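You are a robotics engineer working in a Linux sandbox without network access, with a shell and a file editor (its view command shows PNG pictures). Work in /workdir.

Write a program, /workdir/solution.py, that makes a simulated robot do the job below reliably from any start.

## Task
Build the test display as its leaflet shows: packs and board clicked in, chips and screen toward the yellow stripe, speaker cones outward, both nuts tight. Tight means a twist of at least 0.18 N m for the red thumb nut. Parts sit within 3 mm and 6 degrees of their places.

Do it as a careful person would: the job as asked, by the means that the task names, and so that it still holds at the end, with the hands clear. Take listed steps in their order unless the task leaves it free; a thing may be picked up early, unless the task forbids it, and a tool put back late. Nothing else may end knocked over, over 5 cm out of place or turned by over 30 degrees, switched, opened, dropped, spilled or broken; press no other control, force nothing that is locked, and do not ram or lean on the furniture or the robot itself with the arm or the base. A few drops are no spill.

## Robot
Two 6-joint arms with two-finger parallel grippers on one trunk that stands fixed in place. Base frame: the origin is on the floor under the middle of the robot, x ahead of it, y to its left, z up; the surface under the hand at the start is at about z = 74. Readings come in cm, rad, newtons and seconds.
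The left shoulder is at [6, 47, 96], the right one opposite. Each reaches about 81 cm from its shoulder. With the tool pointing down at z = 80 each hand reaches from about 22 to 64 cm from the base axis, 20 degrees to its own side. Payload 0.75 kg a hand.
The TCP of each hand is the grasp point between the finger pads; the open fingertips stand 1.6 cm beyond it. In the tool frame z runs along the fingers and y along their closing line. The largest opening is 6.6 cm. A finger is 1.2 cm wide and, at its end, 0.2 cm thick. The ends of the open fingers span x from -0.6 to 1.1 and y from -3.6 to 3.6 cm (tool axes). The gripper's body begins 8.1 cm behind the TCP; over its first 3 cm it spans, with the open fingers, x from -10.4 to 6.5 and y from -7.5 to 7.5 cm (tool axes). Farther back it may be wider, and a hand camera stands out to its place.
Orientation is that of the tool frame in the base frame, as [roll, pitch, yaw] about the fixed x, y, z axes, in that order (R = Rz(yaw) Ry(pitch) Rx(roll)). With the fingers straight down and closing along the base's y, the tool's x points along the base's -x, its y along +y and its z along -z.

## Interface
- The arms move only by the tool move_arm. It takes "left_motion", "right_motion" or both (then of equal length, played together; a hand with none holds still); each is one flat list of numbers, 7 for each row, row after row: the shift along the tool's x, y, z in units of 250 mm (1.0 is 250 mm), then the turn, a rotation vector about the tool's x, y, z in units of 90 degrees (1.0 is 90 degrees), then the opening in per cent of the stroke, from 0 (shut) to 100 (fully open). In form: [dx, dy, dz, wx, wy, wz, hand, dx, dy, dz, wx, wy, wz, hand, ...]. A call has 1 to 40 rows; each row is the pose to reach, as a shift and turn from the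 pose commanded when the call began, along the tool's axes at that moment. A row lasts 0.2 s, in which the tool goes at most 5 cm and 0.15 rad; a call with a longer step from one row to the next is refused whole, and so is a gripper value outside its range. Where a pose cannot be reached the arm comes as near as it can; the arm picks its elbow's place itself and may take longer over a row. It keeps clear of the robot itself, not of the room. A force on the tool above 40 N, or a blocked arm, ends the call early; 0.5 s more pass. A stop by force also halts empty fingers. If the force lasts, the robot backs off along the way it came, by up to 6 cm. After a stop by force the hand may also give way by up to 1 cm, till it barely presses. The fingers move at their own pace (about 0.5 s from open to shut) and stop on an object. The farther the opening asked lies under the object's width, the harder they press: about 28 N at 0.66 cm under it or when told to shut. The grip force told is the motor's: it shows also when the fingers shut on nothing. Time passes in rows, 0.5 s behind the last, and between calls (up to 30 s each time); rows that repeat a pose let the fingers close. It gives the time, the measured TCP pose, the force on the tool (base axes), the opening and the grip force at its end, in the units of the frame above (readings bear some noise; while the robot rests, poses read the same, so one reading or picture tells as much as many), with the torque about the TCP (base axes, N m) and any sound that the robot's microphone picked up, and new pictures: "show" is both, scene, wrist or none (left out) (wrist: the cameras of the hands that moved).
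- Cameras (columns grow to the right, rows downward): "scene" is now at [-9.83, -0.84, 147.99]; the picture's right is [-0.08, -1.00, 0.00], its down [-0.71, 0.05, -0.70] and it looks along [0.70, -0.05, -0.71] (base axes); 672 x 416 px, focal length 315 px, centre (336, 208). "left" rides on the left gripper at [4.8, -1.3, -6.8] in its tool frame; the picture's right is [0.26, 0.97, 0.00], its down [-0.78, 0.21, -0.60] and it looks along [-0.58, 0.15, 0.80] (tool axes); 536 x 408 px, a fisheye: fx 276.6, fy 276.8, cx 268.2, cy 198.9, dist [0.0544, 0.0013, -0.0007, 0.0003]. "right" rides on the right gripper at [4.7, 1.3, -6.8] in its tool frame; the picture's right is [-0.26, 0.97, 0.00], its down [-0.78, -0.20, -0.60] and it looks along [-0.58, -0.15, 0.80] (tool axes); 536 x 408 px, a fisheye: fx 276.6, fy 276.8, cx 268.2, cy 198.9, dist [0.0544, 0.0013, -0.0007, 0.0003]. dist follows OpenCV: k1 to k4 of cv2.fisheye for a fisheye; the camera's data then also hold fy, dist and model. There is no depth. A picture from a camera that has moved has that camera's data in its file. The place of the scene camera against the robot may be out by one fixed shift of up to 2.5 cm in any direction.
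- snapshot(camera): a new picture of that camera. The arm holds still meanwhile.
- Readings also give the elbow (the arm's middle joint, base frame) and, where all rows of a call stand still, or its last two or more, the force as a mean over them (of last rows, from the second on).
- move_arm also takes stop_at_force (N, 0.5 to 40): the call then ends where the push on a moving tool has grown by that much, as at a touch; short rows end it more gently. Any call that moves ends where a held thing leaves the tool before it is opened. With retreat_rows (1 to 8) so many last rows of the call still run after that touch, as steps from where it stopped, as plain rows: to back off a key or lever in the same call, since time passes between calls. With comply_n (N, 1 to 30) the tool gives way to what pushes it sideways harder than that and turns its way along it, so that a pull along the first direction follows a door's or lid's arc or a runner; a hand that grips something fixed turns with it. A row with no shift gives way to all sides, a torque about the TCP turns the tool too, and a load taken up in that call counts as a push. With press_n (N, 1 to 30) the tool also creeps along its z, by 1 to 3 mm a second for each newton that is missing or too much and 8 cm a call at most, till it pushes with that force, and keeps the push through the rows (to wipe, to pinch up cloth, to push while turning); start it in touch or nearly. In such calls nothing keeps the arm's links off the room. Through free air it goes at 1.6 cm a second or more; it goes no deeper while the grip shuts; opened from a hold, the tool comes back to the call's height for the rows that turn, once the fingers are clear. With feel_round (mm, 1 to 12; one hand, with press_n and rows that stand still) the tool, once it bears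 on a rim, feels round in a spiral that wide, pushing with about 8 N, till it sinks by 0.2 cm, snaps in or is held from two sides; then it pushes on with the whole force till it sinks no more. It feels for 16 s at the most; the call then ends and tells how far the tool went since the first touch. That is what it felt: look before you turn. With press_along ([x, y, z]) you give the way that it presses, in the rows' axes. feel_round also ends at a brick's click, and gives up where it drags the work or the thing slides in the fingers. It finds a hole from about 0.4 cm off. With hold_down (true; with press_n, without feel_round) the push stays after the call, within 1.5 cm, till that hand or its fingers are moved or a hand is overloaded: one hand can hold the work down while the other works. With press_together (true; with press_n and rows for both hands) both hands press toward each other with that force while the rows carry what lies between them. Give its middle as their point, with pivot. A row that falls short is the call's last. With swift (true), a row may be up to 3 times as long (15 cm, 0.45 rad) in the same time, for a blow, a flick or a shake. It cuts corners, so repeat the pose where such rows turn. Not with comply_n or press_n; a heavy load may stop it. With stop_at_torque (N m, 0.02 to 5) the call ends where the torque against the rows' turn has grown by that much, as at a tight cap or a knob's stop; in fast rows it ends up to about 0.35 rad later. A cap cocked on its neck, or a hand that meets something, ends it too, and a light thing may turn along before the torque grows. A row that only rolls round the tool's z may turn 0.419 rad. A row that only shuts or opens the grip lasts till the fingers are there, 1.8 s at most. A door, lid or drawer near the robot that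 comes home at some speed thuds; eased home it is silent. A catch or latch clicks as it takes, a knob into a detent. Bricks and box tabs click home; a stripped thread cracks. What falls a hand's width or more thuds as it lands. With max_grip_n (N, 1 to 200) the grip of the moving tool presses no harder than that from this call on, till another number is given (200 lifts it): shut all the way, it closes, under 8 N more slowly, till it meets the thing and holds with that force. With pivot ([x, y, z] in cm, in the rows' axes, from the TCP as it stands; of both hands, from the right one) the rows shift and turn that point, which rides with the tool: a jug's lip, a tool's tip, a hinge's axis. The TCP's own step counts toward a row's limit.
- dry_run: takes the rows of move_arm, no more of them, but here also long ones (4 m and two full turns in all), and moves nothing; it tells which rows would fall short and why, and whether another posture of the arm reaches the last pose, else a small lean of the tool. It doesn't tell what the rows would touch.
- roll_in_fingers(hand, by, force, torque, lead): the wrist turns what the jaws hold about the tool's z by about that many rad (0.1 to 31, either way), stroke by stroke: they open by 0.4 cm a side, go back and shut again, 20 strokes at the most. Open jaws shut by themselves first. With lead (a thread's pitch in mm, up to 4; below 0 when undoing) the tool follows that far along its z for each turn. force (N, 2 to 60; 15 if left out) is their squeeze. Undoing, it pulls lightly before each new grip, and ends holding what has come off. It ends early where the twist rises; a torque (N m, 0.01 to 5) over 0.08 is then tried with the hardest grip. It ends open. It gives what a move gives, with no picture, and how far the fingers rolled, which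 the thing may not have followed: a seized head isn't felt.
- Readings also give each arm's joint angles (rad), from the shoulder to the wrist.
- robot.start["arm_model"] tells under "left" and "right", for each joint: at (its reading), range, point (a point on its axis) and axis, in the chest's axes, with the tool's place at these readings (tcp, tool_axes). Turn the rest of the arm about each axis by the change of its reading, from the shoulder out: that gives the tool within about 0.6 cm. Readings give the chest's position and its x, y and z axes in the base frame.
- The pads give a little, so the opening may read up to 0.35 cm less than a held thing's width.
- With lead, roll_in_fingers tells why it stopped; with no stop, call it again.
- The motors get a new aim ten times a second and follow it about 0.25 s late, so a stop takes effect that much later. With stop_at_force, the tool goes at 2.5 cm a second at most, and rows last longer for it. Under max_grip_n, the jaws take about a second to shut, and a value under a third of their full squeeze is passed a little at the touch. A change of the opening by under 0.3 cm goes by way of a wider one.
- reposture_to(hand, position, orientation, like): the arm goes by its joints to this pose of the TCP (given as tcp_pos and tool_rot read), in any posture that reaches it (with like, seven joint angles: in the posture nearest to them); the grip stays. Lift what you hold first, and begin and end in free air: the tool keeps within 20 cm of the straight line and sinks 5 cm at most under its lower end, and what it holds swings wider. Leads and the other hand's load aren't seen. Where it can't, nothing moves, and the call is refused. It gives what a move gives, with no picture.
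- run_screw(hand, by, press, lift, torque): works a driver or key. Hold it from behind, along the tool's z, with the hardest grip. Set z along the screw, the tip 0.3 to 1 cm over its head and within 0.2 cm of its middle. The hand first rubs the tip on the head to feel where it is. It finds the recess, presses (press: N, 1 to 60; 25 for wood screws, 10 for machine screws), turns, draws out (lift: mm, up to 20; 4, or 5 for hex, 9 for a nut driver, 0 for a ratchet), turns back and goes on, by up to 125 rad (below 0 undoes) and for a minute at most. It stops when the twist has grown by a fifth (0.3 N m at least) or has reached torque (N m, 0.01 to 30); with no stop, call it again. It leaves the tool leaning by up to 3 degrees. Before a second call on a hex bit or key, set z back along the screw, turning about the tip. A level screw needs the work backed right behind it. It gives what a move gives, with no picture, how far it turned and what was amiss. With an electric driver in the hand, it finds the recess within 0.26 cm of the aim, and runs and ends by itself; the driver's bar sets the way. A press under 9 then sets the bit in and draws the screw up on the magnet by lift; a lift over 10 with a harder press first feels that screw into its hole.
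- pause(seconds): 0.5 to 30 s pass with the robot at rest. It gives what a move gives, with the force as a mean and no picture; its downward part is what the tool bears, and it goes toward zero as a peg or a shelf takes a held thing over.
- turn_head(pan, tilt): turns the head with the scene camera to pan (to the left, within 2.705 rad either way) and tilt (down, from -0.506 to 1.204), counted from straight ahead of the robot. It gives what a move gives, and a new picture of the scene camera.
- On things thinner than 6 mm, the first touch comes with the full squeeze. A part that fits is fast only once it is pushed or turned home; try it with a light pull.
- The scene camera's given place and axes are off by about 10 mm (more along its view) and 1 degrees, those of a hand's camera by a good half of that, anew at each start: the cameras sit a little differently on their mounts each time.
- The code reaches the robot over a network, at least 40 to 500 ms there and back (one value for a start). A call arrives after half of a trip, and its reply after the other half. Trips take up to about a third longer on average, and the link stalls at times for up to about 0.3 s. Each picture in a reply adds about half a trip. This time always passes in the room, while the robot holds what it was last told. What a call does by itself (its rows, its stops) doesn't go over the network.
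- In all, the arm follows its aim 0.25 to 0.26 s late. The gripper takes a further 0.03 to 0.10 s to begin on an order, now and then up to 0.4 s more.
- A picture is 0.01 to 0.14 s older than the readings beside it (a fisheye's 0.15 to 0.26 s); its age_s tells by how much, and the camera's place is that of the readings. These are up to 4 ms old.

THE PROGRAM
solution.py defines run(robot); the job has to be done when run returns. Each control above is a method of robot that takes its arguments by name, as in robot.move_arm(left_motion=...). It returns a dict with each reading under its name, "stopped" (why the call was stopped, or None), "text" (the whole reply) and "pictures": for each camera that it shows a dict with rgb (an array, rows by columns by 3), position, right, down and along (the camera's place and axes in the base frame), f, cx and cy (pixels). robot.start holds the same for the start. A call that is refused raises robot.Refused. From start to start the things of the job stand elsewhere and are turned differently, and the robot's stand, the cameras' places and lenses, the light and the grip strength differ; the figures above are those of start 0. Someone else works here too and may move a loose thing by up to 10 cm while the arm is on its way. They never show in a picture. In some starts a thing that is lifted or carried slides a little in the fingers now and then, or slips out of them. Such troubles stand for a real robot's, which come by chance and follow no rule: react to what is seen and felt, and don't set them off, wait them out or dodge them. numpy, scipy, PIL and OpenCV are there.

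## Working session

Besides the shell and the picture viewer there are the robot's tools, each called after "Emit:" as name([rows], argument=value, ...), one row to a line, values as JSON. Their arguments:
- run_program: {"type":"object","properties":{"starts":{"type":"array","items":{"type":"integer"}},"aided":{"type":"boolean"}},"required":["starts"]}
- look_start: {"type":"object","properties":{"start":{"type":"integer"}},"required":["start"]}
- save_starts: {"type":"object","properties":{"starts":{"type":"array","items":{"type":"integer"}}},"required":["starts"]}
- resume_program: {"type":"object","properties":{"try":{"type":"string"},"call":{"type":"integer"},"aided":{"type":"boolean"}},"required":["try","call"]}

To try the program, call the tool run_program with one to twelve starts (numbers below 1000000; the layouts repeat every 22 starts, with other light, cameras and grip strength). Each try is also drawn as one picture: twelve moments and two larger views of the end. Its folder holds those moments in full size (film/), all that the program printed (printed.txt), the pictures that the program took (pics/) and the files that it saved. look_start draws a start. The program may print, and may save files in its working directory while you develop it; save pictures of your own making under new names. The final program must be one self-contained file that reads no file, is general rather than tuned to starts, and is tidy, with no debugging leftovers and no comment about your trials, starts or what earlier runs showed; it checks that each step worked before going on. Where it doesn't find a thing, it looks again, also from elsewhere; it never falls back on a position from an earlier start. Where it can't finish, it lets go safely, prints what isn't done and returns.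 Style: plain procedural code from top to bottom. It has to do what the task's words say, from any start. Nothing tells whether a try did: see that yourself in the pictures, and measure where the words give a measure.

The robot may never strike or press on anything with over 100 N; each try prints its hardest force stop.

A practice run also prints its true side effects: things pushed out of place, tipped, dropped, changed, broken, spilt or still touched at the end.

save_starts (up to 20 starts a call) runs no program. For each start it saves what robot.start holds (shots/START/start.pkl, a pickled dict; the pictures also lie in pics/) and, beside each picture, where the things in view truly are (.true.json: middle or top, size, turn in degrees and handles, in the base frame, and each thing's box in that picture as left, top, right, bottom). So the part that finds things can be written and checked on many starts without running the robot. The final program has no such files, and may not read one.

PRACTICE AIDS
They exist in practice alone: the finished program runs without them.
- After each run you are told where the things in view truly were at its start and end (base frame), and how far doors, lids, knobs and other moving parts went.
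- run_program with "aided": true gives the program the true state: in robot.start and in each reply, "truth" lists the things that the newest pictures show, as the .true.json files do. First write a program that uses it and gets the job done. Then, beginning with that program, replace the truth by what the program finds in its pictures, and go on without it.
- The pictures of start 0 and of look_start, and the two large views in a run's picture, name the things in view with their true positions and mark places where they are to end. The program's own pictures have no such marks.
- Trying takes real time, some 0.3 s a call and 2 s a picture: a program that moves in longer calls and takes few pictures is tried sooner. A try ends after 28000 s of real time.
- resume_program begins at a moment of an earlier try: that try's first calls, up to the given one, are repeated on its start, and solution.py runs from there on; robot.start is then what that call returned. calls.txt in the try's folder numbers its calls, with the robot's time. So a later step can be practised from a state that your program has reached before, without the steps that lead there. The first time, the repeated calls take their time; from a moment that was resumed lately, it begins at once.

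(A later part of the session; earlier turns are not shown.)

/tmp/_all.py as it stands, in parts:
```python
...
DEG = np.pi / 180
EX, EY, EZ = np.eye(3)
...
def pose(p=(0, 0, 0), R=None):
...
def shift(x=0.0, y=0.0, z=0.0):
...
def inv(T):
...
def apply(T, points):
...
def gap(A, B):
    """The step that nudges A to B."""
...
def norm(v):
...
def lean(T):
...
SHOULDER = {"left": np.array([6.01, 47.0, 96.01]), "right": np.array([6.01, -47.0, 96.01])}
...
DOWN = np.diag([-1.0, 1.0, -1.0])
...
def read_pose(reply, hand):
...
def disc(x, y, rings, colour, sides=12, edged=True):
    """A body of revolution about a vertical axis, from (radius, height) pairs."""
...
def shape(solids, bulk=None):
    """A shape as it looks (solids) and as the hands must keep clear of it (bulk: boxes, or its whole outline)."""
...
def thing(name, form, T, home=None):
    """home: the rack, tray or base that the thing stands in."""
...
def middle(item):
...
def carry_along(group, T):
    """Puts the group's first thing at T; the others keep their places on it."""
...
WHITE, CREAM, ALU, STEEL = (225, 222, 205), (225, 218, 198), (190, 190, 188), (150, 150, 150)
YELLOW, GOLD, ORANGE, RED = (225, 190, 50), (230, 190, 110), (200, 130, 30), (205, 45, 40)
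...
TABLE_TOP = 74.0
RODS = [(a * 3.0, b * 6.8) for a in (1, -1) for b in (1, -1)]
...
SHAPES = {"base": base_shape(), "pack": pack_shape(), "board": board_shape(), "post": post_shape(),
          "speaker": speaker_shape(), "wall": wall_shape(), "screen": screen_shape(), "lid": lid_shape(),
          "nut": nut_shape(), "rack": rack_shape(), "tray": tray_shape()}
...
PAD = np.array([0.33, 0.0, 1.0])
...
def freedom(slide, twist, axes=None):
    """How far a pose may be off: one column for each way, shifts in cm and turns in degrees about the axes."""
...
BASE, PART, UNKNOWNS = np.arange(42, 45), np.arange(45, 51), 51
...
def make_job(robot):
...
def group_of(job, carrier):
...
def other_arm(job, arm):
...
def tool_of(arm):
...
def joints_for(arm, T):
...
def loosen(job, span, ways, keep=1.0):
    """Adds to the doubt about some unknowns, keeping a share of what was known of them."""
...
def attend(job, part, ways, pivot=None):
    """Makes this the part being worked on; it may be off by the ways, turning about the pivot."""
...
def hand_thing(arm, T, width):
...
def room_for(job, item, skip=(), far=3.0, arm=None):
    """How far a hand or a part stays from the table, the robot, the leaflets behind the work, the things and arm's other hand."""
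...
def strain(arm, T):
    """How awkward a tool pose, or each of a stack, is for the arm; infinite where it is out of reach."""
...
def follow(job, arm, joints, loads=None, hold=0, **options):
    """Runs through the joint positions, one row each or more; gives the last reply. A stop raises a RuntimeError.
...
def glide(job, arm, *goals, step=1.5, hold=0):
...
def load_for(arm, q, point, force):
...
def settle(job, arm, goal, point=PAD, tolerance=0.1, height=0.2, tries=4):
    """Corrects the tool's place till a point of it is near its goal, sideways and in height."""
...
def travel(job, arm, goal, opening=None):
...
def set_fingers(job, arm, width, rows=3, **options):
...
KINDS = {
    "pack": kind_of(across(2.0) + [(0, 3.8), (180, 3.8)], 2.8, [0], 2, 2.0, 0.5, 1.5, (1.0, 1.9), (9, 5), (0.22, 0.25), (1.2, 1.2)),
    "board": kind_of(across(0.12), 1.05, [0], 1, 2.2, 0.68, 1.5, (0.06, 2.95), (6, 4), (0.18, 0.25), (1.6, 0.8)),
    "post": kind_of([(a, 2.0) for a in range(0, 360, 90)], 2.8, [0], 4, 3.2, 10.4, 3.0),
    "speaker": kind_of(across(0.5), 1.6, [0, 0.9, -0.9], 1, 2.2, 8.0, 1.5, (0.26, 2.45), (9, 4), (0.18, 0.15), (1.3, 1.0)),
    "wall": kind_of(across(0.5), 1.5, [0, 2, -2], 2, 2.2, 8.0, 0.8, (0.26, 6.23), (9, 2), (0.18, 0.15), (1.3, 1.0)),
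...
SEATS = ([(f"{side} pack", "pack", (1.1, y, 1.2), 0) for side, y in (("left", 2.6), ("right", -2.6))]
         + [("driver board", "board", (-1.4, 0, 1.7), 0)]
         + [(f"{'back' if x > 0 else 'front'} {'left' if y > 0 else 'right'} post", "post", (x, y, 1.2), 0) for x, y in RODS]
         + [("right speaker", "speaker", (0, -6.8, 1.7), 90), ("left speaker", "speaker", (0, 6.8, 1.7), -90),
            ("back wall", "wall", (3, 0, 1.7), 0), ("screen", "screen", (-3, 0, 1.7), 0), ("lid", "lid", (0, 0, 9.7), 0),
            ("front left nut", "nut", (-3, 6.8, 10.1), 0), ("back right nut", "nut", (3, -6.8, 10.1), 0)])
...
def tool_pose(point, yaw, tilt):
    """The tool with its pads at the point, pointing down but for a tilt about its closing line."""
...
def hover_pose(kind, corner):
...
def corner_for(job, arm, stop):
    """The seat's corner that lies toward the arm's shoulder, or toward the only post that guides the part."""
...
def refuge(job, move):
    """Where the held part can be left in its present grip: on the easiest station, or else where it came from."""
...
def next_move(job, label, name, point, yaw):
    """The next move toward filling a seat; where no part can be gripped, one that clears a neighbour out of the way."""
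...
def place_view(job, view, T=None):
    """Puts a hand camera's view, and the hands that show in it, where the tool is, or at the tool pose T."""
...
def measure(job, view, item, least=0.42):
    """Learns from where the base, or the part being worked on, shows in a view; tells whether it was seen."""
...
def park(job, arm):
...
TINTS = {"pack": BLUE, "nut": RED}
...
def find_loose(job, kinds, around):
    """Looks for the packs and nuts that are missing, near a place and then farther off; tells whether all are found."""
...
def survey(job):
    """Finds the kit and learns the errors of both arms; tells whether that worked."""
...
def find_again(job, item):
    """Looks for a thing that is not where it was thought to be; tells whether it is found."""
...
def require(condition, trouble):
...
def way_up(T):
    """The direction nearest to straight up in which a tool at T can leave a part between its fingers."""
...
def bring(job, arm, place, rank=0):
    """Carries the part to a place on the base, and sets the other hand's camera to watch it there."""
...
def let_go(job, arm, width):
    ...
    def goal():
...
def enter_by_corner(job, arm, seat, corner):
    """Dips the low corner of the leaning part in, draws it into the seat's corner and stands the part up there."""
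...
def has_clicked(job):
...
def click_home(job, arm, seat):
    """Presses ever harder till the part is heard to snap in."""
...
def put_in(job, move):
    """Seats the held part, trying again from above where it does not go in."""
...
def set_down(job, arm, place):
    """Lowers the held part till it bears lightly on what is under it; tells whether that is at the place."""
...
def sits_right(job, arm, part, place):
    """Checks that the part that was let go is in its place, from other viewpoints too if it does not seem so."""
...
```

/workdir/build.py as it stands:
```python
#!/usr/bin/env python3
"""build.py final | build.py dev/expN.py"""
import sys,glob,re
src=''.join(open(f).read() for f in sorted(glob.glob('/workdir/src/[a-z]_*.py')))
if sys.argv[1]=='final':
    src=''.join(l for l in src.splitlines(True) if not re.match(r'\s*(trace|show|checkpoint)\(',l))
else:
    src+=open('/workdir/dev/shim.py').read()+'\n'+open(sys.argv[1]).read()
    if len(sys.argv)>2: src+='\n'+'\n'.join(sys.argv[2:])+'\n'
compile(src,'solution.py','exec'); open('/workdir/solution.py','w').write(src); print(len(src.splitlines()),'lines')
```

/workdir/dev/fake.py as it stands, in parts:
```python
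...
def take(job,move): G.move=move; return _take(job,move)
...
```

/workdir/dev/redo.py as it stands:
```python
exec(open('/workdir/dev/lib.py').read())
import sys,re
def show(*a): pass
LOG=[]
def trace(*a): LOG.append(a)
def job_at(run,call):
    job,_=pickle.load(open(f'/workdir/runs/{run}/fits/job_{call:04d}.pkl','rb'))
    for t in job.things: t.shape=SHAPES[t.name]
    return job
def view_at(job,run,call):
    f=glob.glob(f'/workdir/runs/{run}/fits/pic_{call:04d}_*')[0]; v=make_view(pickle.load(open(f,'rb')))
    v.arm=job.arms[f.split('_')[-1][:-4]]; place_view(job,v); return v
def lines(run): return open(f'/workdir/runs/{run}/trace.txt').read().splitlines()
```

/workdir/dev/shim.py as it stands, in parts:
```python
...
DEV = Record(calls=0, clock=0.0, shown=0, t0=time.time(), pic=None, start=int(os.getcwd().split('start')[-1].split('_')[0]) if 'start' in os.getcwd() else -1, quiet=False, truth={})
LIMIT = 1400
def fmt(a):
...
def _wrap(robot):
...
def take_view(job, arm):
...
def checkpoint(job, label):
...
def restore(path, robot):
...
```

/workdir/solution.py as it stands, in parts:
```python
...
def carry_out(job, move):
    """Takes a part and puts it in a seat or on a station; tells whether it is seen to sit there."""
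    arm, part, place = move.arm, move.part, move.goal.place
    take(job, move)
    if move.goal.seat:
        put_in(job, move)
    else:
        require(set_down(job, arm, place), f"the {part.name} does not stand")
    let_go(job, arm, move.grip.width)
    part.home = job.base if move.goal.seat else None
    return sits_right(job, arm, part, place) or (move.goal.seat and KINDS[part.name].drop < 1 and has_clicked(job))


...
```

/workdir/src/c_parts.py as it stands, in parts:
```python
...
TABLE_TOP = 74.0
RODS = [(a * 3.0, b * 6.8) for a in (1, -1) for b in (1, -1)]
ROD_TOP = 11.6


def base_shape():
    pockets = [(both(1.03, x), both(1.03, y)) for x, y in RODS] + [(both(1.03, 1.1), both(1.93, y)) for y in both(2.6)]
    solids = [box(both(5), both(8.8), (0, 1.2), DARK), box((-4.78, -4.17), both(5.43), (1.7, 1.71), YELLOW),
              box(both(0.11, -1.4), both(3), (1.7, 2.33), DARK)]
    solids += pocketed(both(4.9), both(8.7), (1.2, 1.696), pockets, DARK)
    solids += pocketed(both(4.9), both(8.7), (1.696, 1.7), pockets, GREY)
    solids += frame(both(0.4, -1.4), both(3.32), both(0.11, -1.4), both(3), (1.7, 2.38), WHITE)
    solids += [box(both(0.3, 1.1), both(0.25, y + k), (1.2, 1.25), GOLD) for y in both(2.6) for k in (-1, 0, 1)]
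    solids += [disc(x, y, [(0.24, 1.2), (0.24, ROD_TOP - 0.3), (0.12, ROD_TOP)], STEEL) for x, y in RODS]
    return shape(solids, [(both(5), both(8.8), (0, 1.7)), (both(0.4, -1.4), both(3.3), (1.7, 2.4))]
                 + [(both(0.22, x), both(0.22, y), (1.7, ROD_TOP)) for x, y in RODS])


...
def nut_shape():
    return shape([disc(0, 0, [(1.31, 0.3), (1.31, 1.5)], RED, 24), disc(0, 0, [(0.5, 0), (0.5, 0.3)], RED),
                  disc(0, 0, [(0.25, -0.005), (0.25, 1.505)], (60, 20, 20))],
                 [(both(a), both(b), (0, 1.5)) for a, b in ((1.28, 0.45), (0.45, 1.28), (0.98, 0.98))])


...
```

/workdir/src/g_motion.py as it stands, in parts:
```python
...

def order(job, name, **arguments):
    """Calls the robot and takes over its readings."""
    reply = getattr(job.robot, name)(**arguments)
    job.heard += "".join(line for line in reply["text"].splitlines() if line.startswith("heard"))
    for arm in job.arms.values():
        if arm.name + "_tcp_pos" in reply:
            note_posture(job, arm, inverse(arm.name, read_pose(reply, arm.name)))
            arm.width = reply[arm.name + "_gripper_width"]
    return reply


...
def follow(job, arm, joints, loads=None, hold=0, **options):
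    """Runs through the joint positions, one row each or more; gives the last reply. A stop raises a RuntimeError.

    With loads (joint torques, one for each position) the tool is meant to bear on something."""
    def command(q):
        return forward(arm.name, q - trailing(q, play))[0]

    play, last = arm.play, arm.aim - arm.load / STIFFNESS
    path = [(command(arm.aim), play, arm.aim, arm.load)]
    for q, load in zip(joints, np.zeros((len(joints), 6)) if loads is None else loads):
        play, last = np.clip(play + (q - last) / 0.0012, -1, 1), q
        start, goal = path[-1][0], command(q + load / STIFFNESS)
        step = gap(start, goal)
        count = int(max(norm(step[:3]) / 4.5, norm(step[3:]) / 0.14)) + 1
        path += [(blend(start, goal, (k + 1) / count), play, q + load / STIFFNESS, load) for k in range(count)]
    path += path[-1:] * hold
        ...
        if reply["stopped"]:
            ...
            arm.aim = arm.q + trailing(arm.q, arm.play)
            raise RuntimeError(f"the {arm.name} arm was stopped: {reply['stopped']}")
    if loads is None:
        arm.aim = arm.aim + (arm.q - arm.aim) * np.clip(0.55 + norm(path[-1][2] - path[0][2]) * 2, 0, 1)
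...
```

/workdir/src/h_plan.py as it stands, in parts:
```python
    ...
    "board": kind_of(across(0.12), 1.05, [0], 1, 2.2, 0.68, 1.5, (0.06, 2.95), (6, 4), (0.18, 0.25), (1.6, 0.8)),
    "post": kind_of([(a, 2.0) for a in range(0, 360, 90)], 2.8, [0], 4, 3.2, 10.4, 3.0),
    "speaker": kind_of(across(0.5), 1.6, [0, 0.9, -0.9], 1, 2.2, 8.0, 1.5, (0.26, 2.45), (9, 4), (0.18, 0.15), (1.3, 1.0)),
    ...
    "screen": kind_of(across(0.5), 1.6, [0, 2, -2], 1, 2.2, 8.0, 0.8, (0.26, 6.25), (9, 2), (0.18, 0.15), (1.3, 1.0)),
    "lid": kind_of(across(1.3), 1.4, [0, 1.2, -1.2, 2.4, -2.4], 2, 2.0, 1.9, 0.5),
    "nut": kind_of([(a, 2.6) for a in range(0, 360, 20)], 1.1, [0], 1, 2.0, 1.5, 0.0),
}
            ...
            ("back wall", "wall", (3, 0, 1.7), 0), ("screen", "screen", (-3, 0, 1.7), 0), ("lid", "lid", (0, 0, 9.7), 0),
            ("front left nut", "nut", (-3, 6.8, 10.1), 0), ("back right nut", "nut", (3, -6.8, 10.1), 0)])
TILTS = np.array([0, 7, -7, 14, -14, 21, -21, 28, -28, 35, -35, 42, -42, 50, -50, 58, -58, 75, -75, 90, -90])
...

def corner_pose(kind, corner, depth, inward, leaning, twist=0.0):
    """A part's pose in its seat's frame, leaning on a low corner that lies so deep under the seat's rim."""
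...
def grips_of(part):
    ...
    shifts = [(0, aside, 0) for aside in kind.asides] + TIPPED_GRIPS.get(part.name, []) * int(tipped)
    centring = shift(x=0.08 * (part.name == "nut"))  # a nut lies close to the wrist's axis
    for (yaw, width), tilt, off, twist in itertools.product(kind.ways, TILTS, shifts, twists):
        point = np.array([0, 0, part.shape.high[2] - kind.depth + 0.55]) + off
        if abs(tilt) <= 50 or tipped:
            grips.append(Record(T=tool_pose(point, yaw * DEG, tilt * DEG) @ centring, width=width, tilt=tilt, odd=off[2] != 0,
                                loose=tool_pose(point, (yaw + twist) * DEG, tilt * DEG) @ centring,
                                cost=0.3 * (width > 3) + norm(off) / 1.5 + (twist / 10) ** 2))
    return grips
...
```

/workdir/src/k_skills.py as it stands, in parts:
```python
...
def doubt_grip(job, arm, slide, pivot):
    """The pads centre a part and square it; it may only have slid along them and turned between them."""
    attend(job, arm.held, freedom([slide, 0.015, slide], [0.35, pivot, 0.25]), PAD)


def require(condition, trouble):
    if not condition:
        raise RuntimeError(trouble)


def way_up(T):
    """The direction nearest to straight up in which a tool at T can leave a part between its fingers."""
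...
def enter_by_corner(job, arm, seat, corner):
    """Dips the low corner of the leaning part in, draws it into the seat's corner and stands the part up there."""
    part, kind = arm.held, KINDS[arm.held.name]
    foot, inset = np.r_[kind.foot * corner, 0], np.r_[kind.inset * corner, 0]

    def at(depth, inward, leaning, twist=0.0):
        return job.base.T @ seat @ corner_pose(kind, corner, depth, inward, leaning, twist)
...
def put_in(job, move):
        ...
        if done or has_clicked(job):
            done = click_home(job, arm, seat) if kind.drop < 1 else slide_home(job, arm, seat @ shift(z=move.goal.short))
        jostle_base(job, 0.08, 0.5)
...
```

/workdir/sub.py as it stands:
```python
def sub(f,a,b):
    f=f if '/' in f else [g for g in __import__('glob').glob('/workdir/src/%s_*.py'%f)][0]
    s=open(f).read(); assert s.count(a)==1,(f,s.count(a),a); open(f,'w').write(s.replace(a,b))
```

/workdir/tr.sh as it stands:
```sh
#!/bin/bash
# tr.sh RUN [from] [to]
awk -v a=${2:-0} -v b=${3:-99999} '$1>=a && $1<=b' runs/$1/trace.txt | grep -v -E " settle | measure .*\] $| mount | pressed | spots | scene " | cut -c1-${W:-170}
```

View /workdir/v/m.png

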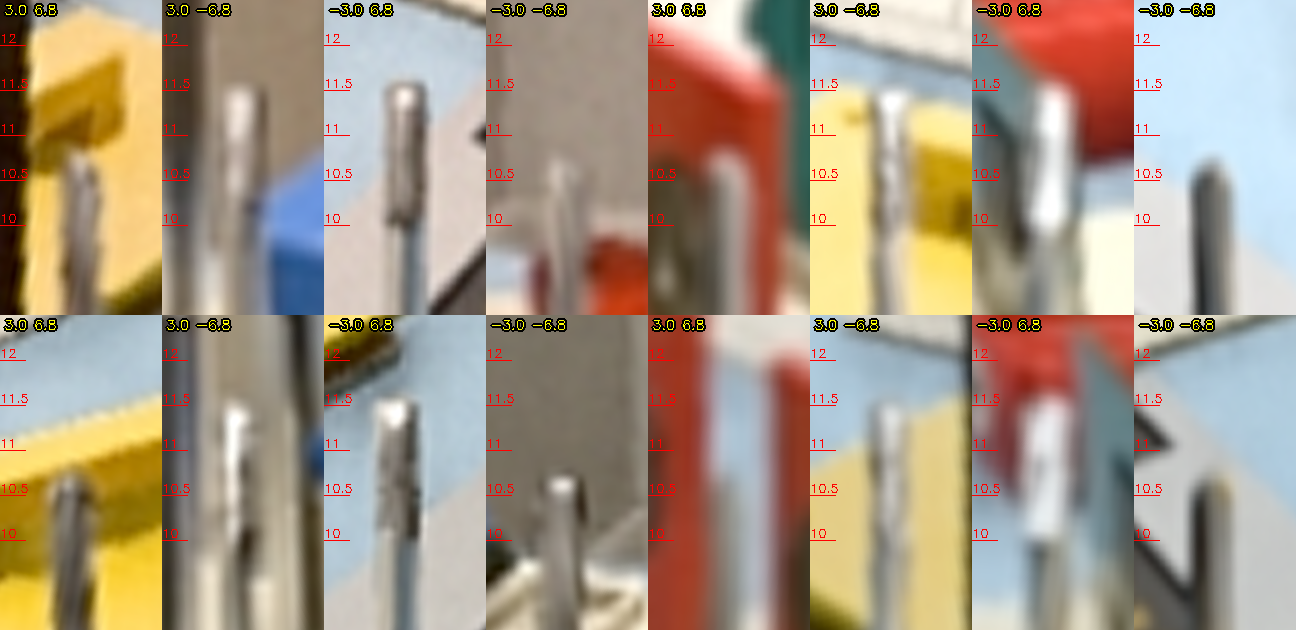

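```bash
cd /workdir; cat > dev/t32.py <<'E'
exec(open('/workdir/dev/redo.py').read())
for z0,r,hole in ((.3,1.31,.25),(.45,1.31,.28),(.6,1.31,.28),(.3,1.28,.28),(.45,1.28,.28),(.45,1.25,.28),(.15,1.28,.28)):
    SHAPES['nut']=shape([disc(0, 0, [(r, z0), (r, 1.5)], RED, 24), disc(0, 0, [(0.5, 0), (0.5, z0)], RED), disc(0, 0, [(hole, 1.5), (hole, 1.505)], (60, 20, 20))])
    out=[]
    for run,c in (('014_start33',413),('015_start33',413)):
        job=job_at(run,c); arm=[a for a in job.arms.values() if a.held][0]; g=arm.grip
        w,o=view_at(job,run,c-1),view_at(job,run,c); measure(job,w,job.base); place_view(job,o); measure(job,o,job.base); place_view(job,w)
        measure(job,w,arm.held,.3); a=LOG[-1][3]; place_view(job,o); measure(job,o,arm.held,.3); out.append('%.2f %.2f %s'%(a,LOG[-1][3],(gap(g,arm.grip)*[10,10,10,57,57,57]).round(1)[[0,1,2,4]]))
    for run,c in (('015_start33',402),('015_start33',404)):
        job=job_at(run,c); v=view_at(job,run,c); attend(job,job.part,freedom([.3,.3,.1],[5,5,.1]),middle(job.part)); measure(job,v,job.part); out.append('%.2f z%.2f %.1f'%(LOG[-1][3],job.part.T[2,3],lean(job.part.T)/DEG))
    print(z0,r,hole,*out,sep=' | ')
E
python3 dev/t32.py
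```

```text
0.3 | 1.31 | 0.25 | 0.64 0.70 [-1.8 -0.1  1.4 -2.2] | 0.51 0.64 [-0.5 -0.1  0.8 -4.3] | 0.89 z74.59 0.3 | 0.77 z74.61 2.5
0.45 | 1.31 | 0.28 | 0.66 0.84 [-1.3 -0.1  1.2 -1.1] | 0.40 0.72 [ 0.1 -0.1  0.5 -2.4] | 0.91 z74.60 0.1 | 0.80 z74.60 1.6
0.6 | 1.31 | 0.28 | 0.56 0.77 [-0.6  0.   0.7 -0.1] | 0.34 0.70 [ 0.6 -0.   0.2 -1.6] | 0.84 z74.61 0.4 | 0.79 z74.58 1.2
0.3 | 1.28 | 0.28 | 0.68 0.79 [-1.5 -0.   0.7 -3. ] | 0.49 0.68 [ 0.  -0.   0.1 -3.6] | 0.84 z74.62 2.0 | 0.85 z74.69 1.6
0.45 | 1.28 | 0.28 | 0.60 0.80 [-0.9  0.   0.4 -2. ] | 0.44 0.70 [ 0.6  0.  -0.2 -2.5] | 0.82 z74.62 1.5 | 0.81 z74.69 1.3
0.45 | 1.25 | 0.28 | 0.63 0.80 [-0.5  0.1 -0.4 -2.7] | 0.48 0.68 [ 1.1  0.1 -1.1 -2.5] | 0.77 z74.65 3.1 | 0.80 z74.75 2.0
0.15 | 1.28 | 0.28 | 0.66 0.74 [-1.9 -0.   0.7 -4.2] | 0.39 0.66 [-0.2 -0.  -0.  -4.2] | 0.89 z74.63 1.3 | 0.86 z74.68 1.2
```

```bash
cd /workdir; python3 - <<'E'
from sub import sub
sub('c','''RODS = [(a * 3.0, b * 6.8) for a in (1, -1) for b in (1, -1)]
ROD_TOP = 11.6
''','''RODS = [(a * 3.0, b * 6.8) for a in (1, -1) for b in (1, -1)]
ROD_TOP, PLAIN_ROD_TOP = 11.5, 10.7  # the rods at the front left and the back right are threaded and taller
NUT_LEVEL, THREAD, PITCH = 10.12, 0.57, 0.095  # a tight nut's height, its way down the thread, and that of one turn
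''')
sub('c','''    solids += [disc(x, y, [(0.24, 1.2), (0.24, ROD_TOP - 0.3), (0.12, ROD_TOP)], STEEL) for x, y in RODS]
''','''    rods = [(x, y, ROD_TOP if x * y < 0 else PLAIN_ROD_TOP) for x, y in RODS]
    solids += [disc(x, y, [(0.23, 1.2), (0.23, top - 0.2), (0.12, top)], STEEL) for x, y, top in rods]
''')
sub('c','''(1.7, ROD_TOP)) for x, y in RODS])''','''(1.7, top)) for x, y, top in rods])''')
sub('c','''[(1.31, 0.3), (1.31, 1.5)], RED, 24), disc(0, 0, [(0.5, 0), (0.5, 0.3)], RED),
                  disc(0, 0, [(0.25, -0.005), (0.25, 1.505)]''','''[(1.31, 0.45), (1.31, 1.5)], RED, 24), disc(0, 0, [(0.5, 0), (0.5, 0.45)], RED),
                  disc(0, 0, [(0.28, -0.005), (0.28, 1.505)]''')
sub('h','4, 3.2, 10.4, 3.0)','4, 3.2, 10.3, 3.0)')
sub('h','2, 2.0, 1.9, 0.5)','2, 2.0, 1.8, 0.5)')
sub('h','[(a, 2.6) for a in range(0, 360, 20)], 1.1, [0], 1, 2.0, 1.5, 0.0)','[(a, 2.5) for a in range(0, 360, 20)], 1.1, [0], 1, 2.0, 0.8, 8.0)')
sub('h','''("front left nut", "nut", (-3, 6.8, 10.1), 0), ("back right nut", "nut", (3, -6.8, 10.1), 0)])''',
 '''("front left nut", "nut", (-3, 6.8, NUT_LEVEL + THREAD), 0), ("back right nut", "nut", (3, -6.8, NUT_LEVEL + THREAD), 0)])
CLICKING = ("pack", "board")''')
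sub('h','''def corner_pose(''','''def grip_at(name, yaw, tilt, off=(0, 0, 0)):
    """The tool's pose in the frame of a part that it holds; a nut lies a little nearer to the wrist's axis."""
    point = np.array([0, 0, SHAPES[name].high[2] - KINDS[name].depth + 0.55]) + off
    return tool_pose(point, yaw * DEG, tilt * DEG) @ shift(x=0.08 * (name == "nut"))


def corner_pose(''')
sub('h','''    centring = shift(x=0.08 * (part.name == "nut"))  # a nut lies close to the wrist's axis
''','')
sub('h','''        point = np.array([0, 0, part.shape.high[2] - kind.depth + 0.55]) + off
        if abs(tilt)''','''        if abs(tilt)''')
sub('h','''Record(T=tool_pose(point, yaw * DEG, tilt * DEG) @ centring, width=width, tilt=tilt, odd=off[2] != 0,
                                loose=tool_pose(point, (yaw + twist) * DEG, tilt * DEG) @ centring,
''','''Record(T=grip_at(part.name, yaw, tilt, off), loose=grip_at(part.name, yaw + twist, tilt, off),
                                width=width, tilt=tilt, odd=off[2] != 0,
''')
sub('g','''    """Runs through the joint positions, one row each or more; gives the last reply. A stop raises a RuntimeError.
''','''    """Runs through the joint positions, one row each or more; gives the last reply. A stop not asked for is an error.
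''')
sub('g','''            raise RuntimeError(f"the {arm.name} arm was stopped: {reply['stopped']}")
''','''            require("the torque grew" in reply["stopped"], f"the {arm.name} arm was stopped: {reply['stopped']}")
            return reply
''')
sub('k','''def require(condition, trouble):
    if not condition:
        raise RuntimeError(trouble)


''','')
sub('g','''def order(job, name''','''def require(condition, trouble):
    if not condition:
        raise RuntimeError(trouble)


def order(job, name''')
sub('k','''    part, kind = arm.held, KINDS[arm.held.name]

    def move_to(height, count):''','''    part, kind = arm.held, KINDS[arm.held.name]
    seat = seat @ shift(z=(PLAIN_ROD_TOP - ROD_TOP) * (seat[0, 3] * seat[1, 3] > 1))

    def move_to(height, count):''')
sub('k','click_home(job, arm, seat) if kind.drop < 1 else','click_home(job, arm, seat) if move.part.name in CLICKING else')
sub('m','move.goal.seat and KINDS[part.name].drop < 1 and has_clicked(job)','move.goal.seat and part.name in CLICKING and has_clicked(job)')
sub('k','''    attend(job, arm.held, freedom([slide, 0.015, slide], [0.35, pivot, 0.25]), PAD)''','''    attend(job, arm.held, freedom([slide, 0.015, slide], [0.35, pivot * (0.4 if arm.held.name == "nut" else 1), 0.25]), PAD)''')
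E
cat > src/l_nuts.py <<'E'


# ----------------------------------------------------------------------------------------------
# Screwing a nut down
# ----------------------------------------------------------------------------------------------
TIGHT = 0.38  # N m as read: twice what is asked, as the wrist's friction is in the reading
NOTCH = 0.065  # rad from one pose of a stroke to the next


def stroke_for(job, arm, nut):
    """The tool's poses in the nut's frame along the longest clockwise stroke; the tool leans if the arm is too short."""
    def is_easy(grip):
        hand = hand_thing(arm, shift(z=-THREAD) @ nut.T @ grip, 3.6)
        return strain(arm, nut.T @ grip) < np.inf and room_for(job, hand, [nut], 0.5) > 0.05

    ahead = np.arctan2(*apply(inv(nut.T), SHOULDER[arm.name])[1::-1]) + np.pi
    best = []
    for tilt in (0, 9, 16, 23):
        halves = [list(itertools.takewhile(is_easy, (grip_at("nut", (ahead + way * (k + 0.5) * NOTCH) / DEG, tilt) for k in range(38))))
                  for way in (1, -1)]
        best = max(best, halves[0][::-1] + halves[1], key=len)
        if len(best) * NOTCH > 1.8:
            break
    return best


def swing(job, arm, nut, grips, press=0.0, **options):
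    joints = [joints_for(arm, nut.T @ grip) for grip in grips]
    return follow(job, arm, joints, [load_for(arm, q, middle(nut), -EZ * press) for q in joints], hold=1, **options)


def twist_home(job, arm, nut, grips):
    """Turns on notch by notch; tells whether the twist got high enough, or stayed high as the fingers slid."""
    firm = 0
    for index, grip in enumerate(grips):
        reply = swing(job, arm, nut, [grip], 1.0)
        twist = -read_pose(reply, arm.name)[:3, 2] @ reply[arm.name + "_torque"]
        trace("twist", index, twist, arm.width)
        firm += twist > 0.7 * TIGHT
        if twist > TIGHT or firm > 5:
            return True
        if index > 9 and not firm:
            break
    return False


def turn_nut(job, arm, nut, grips):
    """Runs the nut down with a light grip till it is snug, then tightens it with the full one; tells whether it is tight."""
    turned, snug, floor = 0.0, False, job.base.T[2, 3] + NUT_LEVEL
    while turned < 1.6 * THREAD / PITCH * 2 * np.pi:
        loosen(job, PART, freedom([0.04, 0.04, 0.01], 0))
        measure(job, take_view(job, arm), nut)
        require(settle(job, arm, nut.T @ grips[0], tolerance=0.12), "the hand does not get round the nut")
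        set_fingers(job, arm, 0, 5, max_grip_n=200 if snug else 15)
        require(abs(arm.width - 2.45) < 0.3, "the grip on the nut is amiss")
        if not snug:
            snug = bool(swing(job, arm, nut, grips[2::2], 1.5, stop_at_torque=0.12)["stopped"])
        elif twist_home(job, arm, nut, grips[1:]):
            return True
        else:
            snug = False
        reached = int(np.argmin([norm(gap(tool_of(arm), nut.T @ grip)[3:]) for grip in grips]))
        turned += max(reached * NOTCH, 0.5)
        nut.T[2, 3] = max(nut.T[2, 3] - reached * NOTCH / (2 * np.pi) * PITCH, floor)
        trace("stroke", turned, snug, apply(inv(job.base.T), nut.T[:3, 3]), arm.width)
        set_fingers(job, arm, 3.6)
        swing(job, arm, nut, grips[:reached + 1:2][::-1])
    return False


def screw_down(job, nut):
    """Tightens a nut that sits on its rod; tells whether it is then tight and seen down on the lid."""
    place = pose(np.r_[apply(inv(job.base.T), nut.T[:3, 3])[:2], NUT_LEVEL])
    strokes = [(arm, stroke_for(job, arm, nut)) for arm in job.arms.values()]
    arm, grips = max(strokes, key=lambda s: len(s[1]) - (s[1] and strain(s[0], nut.T @ s[1][0]) or 0))
    trace("SCREW", arm.name, len(grips), lean(grips[0] @ pose(R=DOWN)) / DEG)
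    require(len(grips) > 8, "no hand can turn the nut")
    park(job, other_arm(job, arm))
    try:
        travel(job, arm, shift(z=3.5) @ nut.T @ grips[0], 100)
        attend(job, nut, freedom([0.15, 0.15, 0.03], 0.1))
        require(measure(job, take_view(job, arm), nut), "the nut is not where it was")
        arm.opening = 3.8 / 0.066
        glide(job, arm, shift(z=1.8) @ nut.T @ grips[0], step=0.6, hold=1)
        require(settle(job, arm, shift(z=1.8) @ nut.T @ grips[0], tolerance=0.15, height=0.4), "the hand does not get over the nut")
        glide(job, arm, nut.T @ grips[0], step=0.6)
        tight = turn_nut(job, arm, nut, grips)
    finally:
        job.part = None
        set_fingers(job, arm, 3.8, max_grip_n=200)
        glide(job, arm, pose(way_up(tool_of(arm)) * 4.5) @ tool_of(arm), step=0.7)
    return sits_right(job, arm, nut, place) and tight
E
cat > src/m_job.py <<'E'


# ----------------------------------------------------------------------------------------------
# The job
# ----------------------------------------------------------------------------------------------
def carry_out(job, move):
    """Takes a part and puts it in a seat or on a station; tells whether it is seen to sit there."""
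    arm, part, place = move.arm, move.part, move.goal.place
    take(job, move)
    if move.goal.seat:
        put_in(job, move)
    else:
        require(set_down(job, arm, place), f"the {part.name} does not stand")
    let_go(job, arm, move.grip.width)
    part.home = job.base if move.goal.seat else None
    return sits_right(job, arm, part, place) or (move.goal.seat and part.name in CLICKING and has_clicked(job))


def put_away(job, move):
    """After trouble: leaves what the hand still holds in a safe place, and gets the hand clear."""
    arm, part, kind = move.arm, move.part, KINDS[move.part.name]
    holds = arm.held and arm.width > max(move.grip.width - 0.5, 0.02)
    if not holds:
        arm.held = None
        set_fingers(job, arm, move.grip.width + 0.9)
    glide(job, arm, shift(z=max(TABLE_TOP + ROD_TOP + 1 - (part.T[2, 3] if holds else tool_of(arm)[2, 3] - 2), 1.5)) @ tool_of(arm), step=0.6)
    if holds:
        stop = refuge(job, move)
        if stop is move.start and move.home and kind.foot is not None:
            seat, corner = stop.place @ shift(z=(0.8 - kind.drop) * (move.home is not job.base)), corner_for(job, arm, stop)
            bring(job, arm, seat @ hover_pose(kind, corner))
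            enter_by_corner(job, arm, seat, corner)
        else:
            set_down(job, arm, stop.place)
        let_go(job, arm, move.grip.width)
        part.T, part.home = job.base.T @ stop.place, move.home if stop is move.start else None
    job.part = None


def fill_seat(job, label, name, point, yaw):
    """Tells whether the part got into its seat."""
    for attempt in range(9):
        if name in TINTS and sum(t.name == name for t in job.things) < 2:
            find_loose(job, [name], job.base.T[:3, 3])
        move = next_move(job, label, name, point, yaw)
        if not move:
            return False
        trace("MOVE", label, move.part.name, move.arm.name, move.grip.tilt, move.last)
        try:
            if carry_out(job, move) and move.last:
                job.seated[label] = move.part
                return True
        except RuntimeError as trouble:
            print(f"{label}: {trouble}")
            trace("TROUBLE", trouble)
            put_away(job, move)
            find_again(job, move.part)
    return False


def tighten(job, label):
    """Tells whether the nut got tight."""
    for attempt in range(3):
        try:
            if screw_down(job, job.seated[label]):
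                return True
        except RuntimeError as trouble:
            print(f"{label}: {trouble}")
            trace("TROUBLE", trouble)
            find_again(job, job.base)
    return False


def build(job):
    for label, name, point, yaw in SEATS:
        if label not in job.seated and not fill_seat(job, label, name, point, yaw):
            return
        if label not in job.done and (name != "nut" or tighten(job, label)):
            job.done.append(label)
        checkpoint(job, label)


def run(robot):
    job = make_job(robot)
    try:
        require(survey(job), "the kit was not found")
        checkpoint(job, "surveyed")
        build(job)
    except (RuntimeError, robot.Refused) as trouble:
        print(f"Giving up: {trouble}")
    wind_up(job)


def wind_up(job):
    for arm in job.arms.values():
        park(job, arm)
    missing = [label for label, *_ in SEATS if label not in job.done]
    print("Not done: " + ", ".join(missing) if missing else "The display is built.")
E
python3 - <<'E'
from sub import sub
sub('e','seated={},','seated={}, done=[],')
E
cat > dev/exp5.py <<'E'
RESUME=None; UNTIL=14; _run=run
def run(robot):
    robot=_wrap(robot); del SEATS[UNTIL:]
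    try:
        if RESUME:
            job=restore(RESUME,robot); job.__dict__.setdefault('done',list(job.seated)); build(job); wind_up(job)
        else: _run(robot)
    except Exception:
        import traceback; trace(traceback.format_exc()); print(traceback.format_exc()[-600:])
    print(DEV.calls, round(DEV.clock))
E
sed -i 's/^LIMIT = 1400/LIMIT = 2400/' dev/shim.py; cat dev/fake.py; cat > dev/t33.py <<'E'
exec(open('/workdir/dev/redo.py').read())
job=job_at('015_start33',402); B0=job.base.T
for bx,by in ((40.5,10.5),(40.5,.5),(45.5,5.5),(40.5,5.5),(45.5,-4.5),(35.5,5.5),(45.5,-9.5),(35.5,-14.5)):
    for a in job.arms.values(): a.errors[:]=0
    carry_along(group_of(job,job.base),shift(bx,by,74)); job.things=group_of(job,job.base); job.back=bx+22
    for x,y in ((-3,6.8),(3,-6.8)):
        nut=thing('nut',SHAPES['nut'],job.base.T@shift(x,y,10.69)); t=time.time()
        print(bx,by,x,[(a.name,len(g),round(lean(g[0]@pose(R=DOWN))/DEG) if g else None) for a in job.arms.values() for g in [stroke_for(job,a,nut)]],round(time.time()-t,1))
E
python3 dev/t33.py
```

```text
"""kinematic dry run: fake.py layouts..."""
__name__='x'; exec(open('/workdir/dev/t21.py').read())
def show(*a): pass
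def checkpoint(*a): pass
def Corner(*a): pass
def trailing(q,play): return np.zeros(6)
STIFFNESS=STIFFNESS*1e4
G=Record(job=None,move=None,rows=0,calls=0,pics=0,worst={})
def measure(job,view,item,least=0): return True
def take_view(job,arm):
    G.pics+=1; view=Record(**vars(arm.lens),arm=arm); place_view(job,view)
    return view
_take=take
def take(job,move): G.move=move; return _take(job,move)
def fake_robot(job):
    T={h:forward(h,a.q)[0] for h,a in job.arms.items()}; W={h:6.59 for h in HANDS}
    def reply():
        r=dict(stopped=None,text='heard: snap')
        for h in HANDS:
            r[h+'_tcp_pos']=T[h][:3,3]; r[h+'_tool_rot']=Rotation.from_matrix(T[h][:3,:3]).as_euler('xyz'); r[h+'_gripper_width']=W[h]; r[h+'_ft_force']=np.zeros(3); r[h+'_torque']=np.zeros(3)
        return r
    def move_arm(**kw):
        G.calls+=1
        for h in HANDS:
            if h+'_motion' in kw:
                rows=np.reshape(kw[h+'_motion'],(-1,7)); assert len(rows)<=40; T0=T[h]; arm=job.arms[h]; G.rows+=len(rows)
                for k,r in enumerate(rows):
                    N=T0@pose(r[:3]*25,rot(r[3:6]*np.pi/2)); g=gap(T[h],N); assert norm(g[:3])<=5 and norm(g[3:])<=.15,g; assert 0<=r[6]<=100
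                    T[h]=forward(h,inverse(h,N))[0]; W[h]=r[6]*.066 if r[6] else G.move.grip.width-.08
                    if norm(gap(T[h],N)[:3])>.05: note('reach',-norm(gap(T[h],N)[:3]))
                    if k%2==0 and norm(g[:3])>.75:
                        H=hand_thing(arm,T[h],W[h]); v=room_for(job,H,[G.move.part] if G.move else [],arm=arm); note('hand',v,job,H,arm,k,len(rows))
                        if arm.held and norm(g[:2])>.7: note('part',room_for(job,thing('part',arm.held.shape,T[h]@arm.grip),arm=arm))
        return reply()
    return Record(move_arm=move_arm,roll_in_fingers=lambda **k:reply(),pause=lambda **k:reply())
def note(k,v,job=None,H=None,arm=None,*more):
    import inspect as I
    if v<G.worst.get(k,(9,))[0]: G.worst[k]=(round(float(v),2),G.move and G.move.part.name,[f.function for f in I.stack()[4:7]],job and (min((round(distance_between(H,t),2),t.name) for t in job.things+[hand_thing(other_arm(job,arm),tool_of(other_arm(job,arm)),6.6)]),arm.name,H.T[:3,3],more))
for a in sys.argv[1:]:
    job=fake_job(abs(int(a)),-1 if a[0]=='-' else 1); job.robot=fake_robot(job); G.rows=G.calls=G.pics=0; G.worst={}; G.move=None; t0=time.time(); LOG.clear()
    for arm in job.arms.values(): park(job,arm)
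    G.worst={}
    del SEATS[12:]; build(job)
    print(a,len(job.seated),'calls',G.calls,'pics',G.pics,'sim %.0f'%(G.rows*.2+G.calls*.8+G.pics*.5),'cpu %.0f'%(time.time()-t0),G.worst,[l for l in LOG if l[0]=='TROUBLE'],flush=True)
40.5 10.5 -3 [('left', 76, 0), ('right', 0, None)] 0.1
40.5 10.5 3 [('left', 76, 0), ('right', 32, 23)] 0.2
40.5 0.5 -3 [('left', 76, 0), ('right', 32, 23)] 0.2
40.5 0.5 3 [('left', 22, 23), ('right', 76, 0)] 0.1
45.5 5.5 -3 [('left', 76, 0), ('right', 0, None)] 0.1
45.5 5.5 3 [('left', 26, 23), ('right', 28, 16)] 0.1
40.5 5.5 -3 [('left', 76, 0), ('right', 2, 23)] 0.1
40.5 5.5 3 [('left', 36, 16), ('right', 46, 9)] 0.2
45.5 -4.5 -3 [('left', 76, 0), ('right', 34, 16)] 0.2
45.5 -4.5 3 [('left', 0, None), ('right', 76, 0)] 0.1
35.5 5.5 -3 [('left', 76, 0), ('right', 22, 23)] 0.1
35.5 5.5 3 [('left', 76, 0), ('right', 76, 0)] 0.2
45.5 -9.5 -3 [('left', 32, 16), ('right', 76, 0)] 0.1
45.5 -9.5 3 [('left', 0, None), ('right', 76, 0)] 0.1
35.5 -14.5 -3 [('left', 28, 9), ('right', 76, 0)] 0.1
35.5 -14.5 3 [('left', 0, None), ('right', 76, 0)] 0.1
```

```bash
cd /workdir; python3 build.py dev/exp5.py "RESUME='/workdir/runs/013_start33/state_0399.pkl'"
```

```text
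2092 lines
```

Emit:
resume_program(try="013_start33", call=399)

```text
start 33: the program ran to its end; ended at 1377 s after 180 calls; force stops 0; side effects: none; picture: runs/016_start33/film.png
truly, at the start (base frame, cm): screen panel middle [30.9, 18.0, 78.6], turned -95.0 degrees; back wall middle [51.8, 16.3, 78.6], turned -95.0 degrees; display lid middle [51.9, -6.5, 76.7], turned -82.0 degrees; slotted post middle [49.5, -20.2, 78.8], turned -89.0 degrees; slotted post middle [49.7, -27.2, 78.8], turned -89.0 degrees; slotted post middle [55.0, -20.1, 78.8], turned -89.0 degrees; slotted post middle [55.2, -27.1, 78.8], turned -89.0 degrees; speaker plate middle [45.5, 20.9, 78.6], turned -95.0 degrees; speaker plate middle [44.9, 12.8, 78.6], turned -95.0 degrees; driver board middle [37.6, 17.5, 77.9], turned -95.0 degrees; battery pack middle [42.0, -20.3, 77.9], turned -89.0 degrees; red thumb nut middle [32.8, -22.0, 75.3], turned -15.0 degrees; battery pack middle [42.2, -27.5, 77.9], turned -89.0 degrees; red thumb nut middle [37.8, -29.4, 75.3], turned 109.0 degrees; post board middle [44.6, -23.8, 75.2], turned -89.0 degrees; panel rack middle [41.4, 17.2, 74.8], turned -95.0 degrees
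truly, at the end (base frame, cm): screen panel middle [32.6, -4.6, 79.8], turned -91.0 degrees; display lid middle [35.6, -4.5, 85.0], turned -90.0 degrees; slotted post middle [32.6, 2.3, 79.5], turned 0.0 degrees; slotted post middle [32.5, -11.3, 79.5], turned 180.0 degrees; red thumb nut middle [32.6, 2.3, 84.9], turned -97.0 degrees; red thumb nut middle [38.5, -11.3, 84.9], turned -59.0 degrees; hood nut middle [38.5, 49.2, 88.9], turned -90.0 degrees; filter hood middle [38.5, 49.2, 84.0], turned 90.0 degrees; clean filter middle [31.0, 34.7, 77.1], turned 90.0 degrees; clogged filter middle [38.5, 49.2, 82.9], turned 90.0 degrees; fume extractor middle [38.5, 49.2, 81.8], turned -90.0 degrees; red scrap tray middle [45.5, 34.2, 75.8], turned -90.0 degrees; post board middle [44.4, -24.0, 75.2], turned -89.0 degrees; panel rack middle [41.4, 17.2, 74.8], turned -95.0 degrees; display base middle [35.5, -4.5, 79.8], turned -90.0 degrees
The display is built.
579 1378
```

```bash
cd /workdir; ./tr.sh 016_start33 | cut -c1-130; grep -c settle runs/016_start33/trace.txt; grep "measure nut" runs/016_start33/trace.txt | tail -14 | cut -c1-100
```

```text
399 0s CHECKPOINT left pack real 2 cpu 0 rss ['86680']
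399 0s CHECKPOINT right pack real 2 cpu 0 rss ['86680']
399 0s CHECKPOINT driver board real 2 cpu 0 rss ['86680']
399 0s CHECKPOINT back left post real 2 cpu 0 rss ['86680']
399 0s CHECKPOINT back right post real 2 cpu 0 rss ['86680']
399 0s CHECKPOINT front left post real 2 cpu 0 rss ['86680']
399 0s CHECKPOINT front right post real 2 cpu 0 rss ['86680']
399 0s CHECKPOINT right speaker real 2 cpu 0 rss ['86680']
399 0s CHECKPOINT left speaker real 2 cpu 0 rss ['86680']
399 0s CHECKPOINT back wall real 2 cpu 0 rss ['86680']
399 0s CHECKPOINT screen real 2 cpu 0 rss ['86680']
399 0s CHECKPOINT lid real 2 cpu 0 rss ['86680']
399 0s plan nut 4.94 [('right', 0, 2.5, 0.0, 0)]
399 0s plan nut 4.82 [('right', 0, 2.5, 0.0, 0)]
399 0s MOVE front left nut nut right 0 True
407 834s gripped 2.37 [-0.05 -0.35 0.04 0.08 -0.05 -0.18]
408 835s lifted 2.37
413 846s hover 0 [0.25 -0.02 -3.28] grip [-0.32 0.01 0.83 0.02 -0.23 -0.00]
414 848s hovering [-0.42 -0.16 1.76] [-0.32 -0.48 0.19]
415 850s sunk [0.10 0.95 -1.15] [0.01 -0.53 -0.16]
416 851s hovering [-0.17 -0.37 2.61] [-0.40 -0.35 -0.21]
417 854s sunk [-0.28 -0.25 -8.33] [-0.68 -0.12 0.40]
418 856s slid [-0.35 -0.13 -1.20] [-0.12 0.08 0.28] 2.30
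418 856s ATTEMPT nut 0 True
422 859s RELEASED True [-0.37 -0.49 -0.99 0.13 0.21 0.16] base [36.8 -4.71] -0.53
422 859s SCREW left 76 0.00
431 886s stroke 4.81 False [-2.96 6.69 10.6] 2.37
438 913s stroke 9.62 False [-2.97 6.69 10.6] 2.34
444 936s stroke 14.43 False [-2.96 6.68 10.5] 2.34
449 959s stroke 19.24 False [-2.96 6.67 10.4] 2.34
455 986s stroke 24.05 False [-2.97 6.63 10.4] 2.34
460 1010s stroke 28.86 False [-2.97 6.65 10.3] 2.34
465 1035s stroke 33.67 False [-2.96 6.64 10.2] 2.34
470 1058s stroke 38.48 False [-2.95 6.62 10.2] 2.34
475 1072s STOPPED stopped in row 3 (left hand): the torque grew by the amount asked; the commanded pose is now the measured one
475 1072s stroke 38.98 True [-2.95 6.63 10.2] 2.34
481 1078s twist 0 0.01 2.34
482 1079s twist 1 0.09 2.30
483 1080s twist 2 0.24 2.30
484 1081s twist 3 0.28 2.30
485 1082s twist 4 0.32 2.30
486 1083s twist 5 0.36 2.30
487 1084s twist 6 0.44 2.30
490 1088s measure nut right 0.00 0 [0.00 0.00 0.00 0.00 0.00 0.00] UNSEEN
491 1088s RELEASED True [-0.51 -1.22 0.88 0.77 -0.43 0.35] base [36.8 -4.73] -0.86
491 1088s CHECKPOINT front left nut real 508 cpu 5 rss ['144676']
491 1088s plan nut 4.41 [('right', 0, 2.5, 0.0, 0)]
491 1088s MOVE back right nut nut right 0 True
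499 1105s gripped 2.40 [0.51 -0.18 -0.60 -0.17 0.07 0.46]
500 1106s lifted 2.40
505 1120s hover 0 [0.69 -0.92 -0.67] grip [-0.86 -0.07 1.26 -0.03 -0.73 0.00]
506 1121s hovering [0.29 -0.23 3.93] [-0.63 -0.48 -0.16]
507 1124s sunk [-0.36 -0.15 -7.83] [-1.08 -0.13 0.11]
508 1126s slid [-0.49 -0.68 -1.48] [-0.20 0.21 0.05] 2.40
508 1126s ATTEMPT nut 0 True
512 1129s RELEASED True [-0.74 -0.30 -0.68 -0.25 -0.04 -0.01] base [36.8 -4.70] -0.59
512 1129s SCREW right 76 0.00
522 1166s stroke 4.81 False [3.02 -6.81 10.6] 2.34
527 1190s stroke 9.62 False [3.04 -6.83 10.5] 2.34
532 1215s stroke 14.43 False [3.04 -6.84 10.5] 2.34
537 1240s stroke 19.24 False [3.05 -6.83 10.4] 2.34
542 1266s stroke 24.05 False [3.06 -6.85 10.3] 2.34
547 1290s stroke 28.86 False [3.06 -6.84 10.3] 2.34
552 1313s stroke 33.67 False [3.08 -6.85 10.2] 2.34
557 1339s stroke 38.48 False [3.08 -6.85 10.1] 2.34
562 1353s STOPPED stopped in row 5 (right hand): the torque grew by the amount asked; the commanded pose is now the measured one
562 1353s stroke 39.00 True [3.07 -6.84 10.1] 2.34
568 1360s twist 0 0.28 2.46
569 1361s twist 1 0.23 2.46
570 1362s twist 2 0.35 2.46
571 1363s twist 3 0.34 2.46
572 1364s twist 4 0.35 2.50
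573 1365s twist 5 0.36 2.50
574 1366s twist 6 0.27 2.50
577 1370s measure nut left 0.00 0 [0.00 0.00 0.00 0.00 0.00 0.00] UNSEEN
578 1370s RELEASED True [0.11 -0.93 2.02 0.40 0.14 -0.03] base [36.8 -4.69] -0.56
578 1370s CHECKPOINT back right nut real 1042 cpu 9 rss ['144676']
40
512 1129s measure nut right 0.55 96 [-0.44 0.34 0.82 -0.36 0.05 0.07] 
516 1146s measure nut right 0.69 107 [0.35 -0.28 -0.03 -0.02 0.06 -0.00] 
520 1150s measure nut right 0.57 137 [-0.27 0.26 -0.89 -0.05 0.07 0.01] 
525 1176s measure nut right 0.58 144 [0.40 -0.43 0.20 -0.00 0.02 0.01] 
530 1200s measure nut right 0.55 143 [0.01 -0.33 0.18 -0.02 0.01 0.01] 
535 1224s measure nut right 0.55 142 [0.23 0.15 0.49 -0.01 0.01 -0.00] 
540 1250s measure nut right 0.56 143 [0.36 -0.33 0.41 -0.03 0.03 -0.00] 
545 1276s measure nut right 0.54 141 [0.08 0.11 0.40 -0.02 0.02 0.00] 
550 1299s measure nut right 0.56 143 [0.43 -0.17 1.12 -0.01 0.02 -0.01] 
555 1323s measure nut right 0.53 143 [0.24 -0.10 1.10 -0.04 0.05 -0.00] 
560 1348s measure nut right 0.51 141 [-0.21 0.10 0.59 -0.04 0.02 0.01] 
565 1356s measure nut right 0.57 138 [0.15 -0.00 1.10 -0.04 0.04 -0.01] 
577 1370s measure nut left 0.00 0 [0.00 0.00 0.00 0.00 0.00 0.00] UNSEEN
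578 1370s measure nut right 0.68 96 [0.75 -0.93 2.32 0.76 0.14 0.04] 
```

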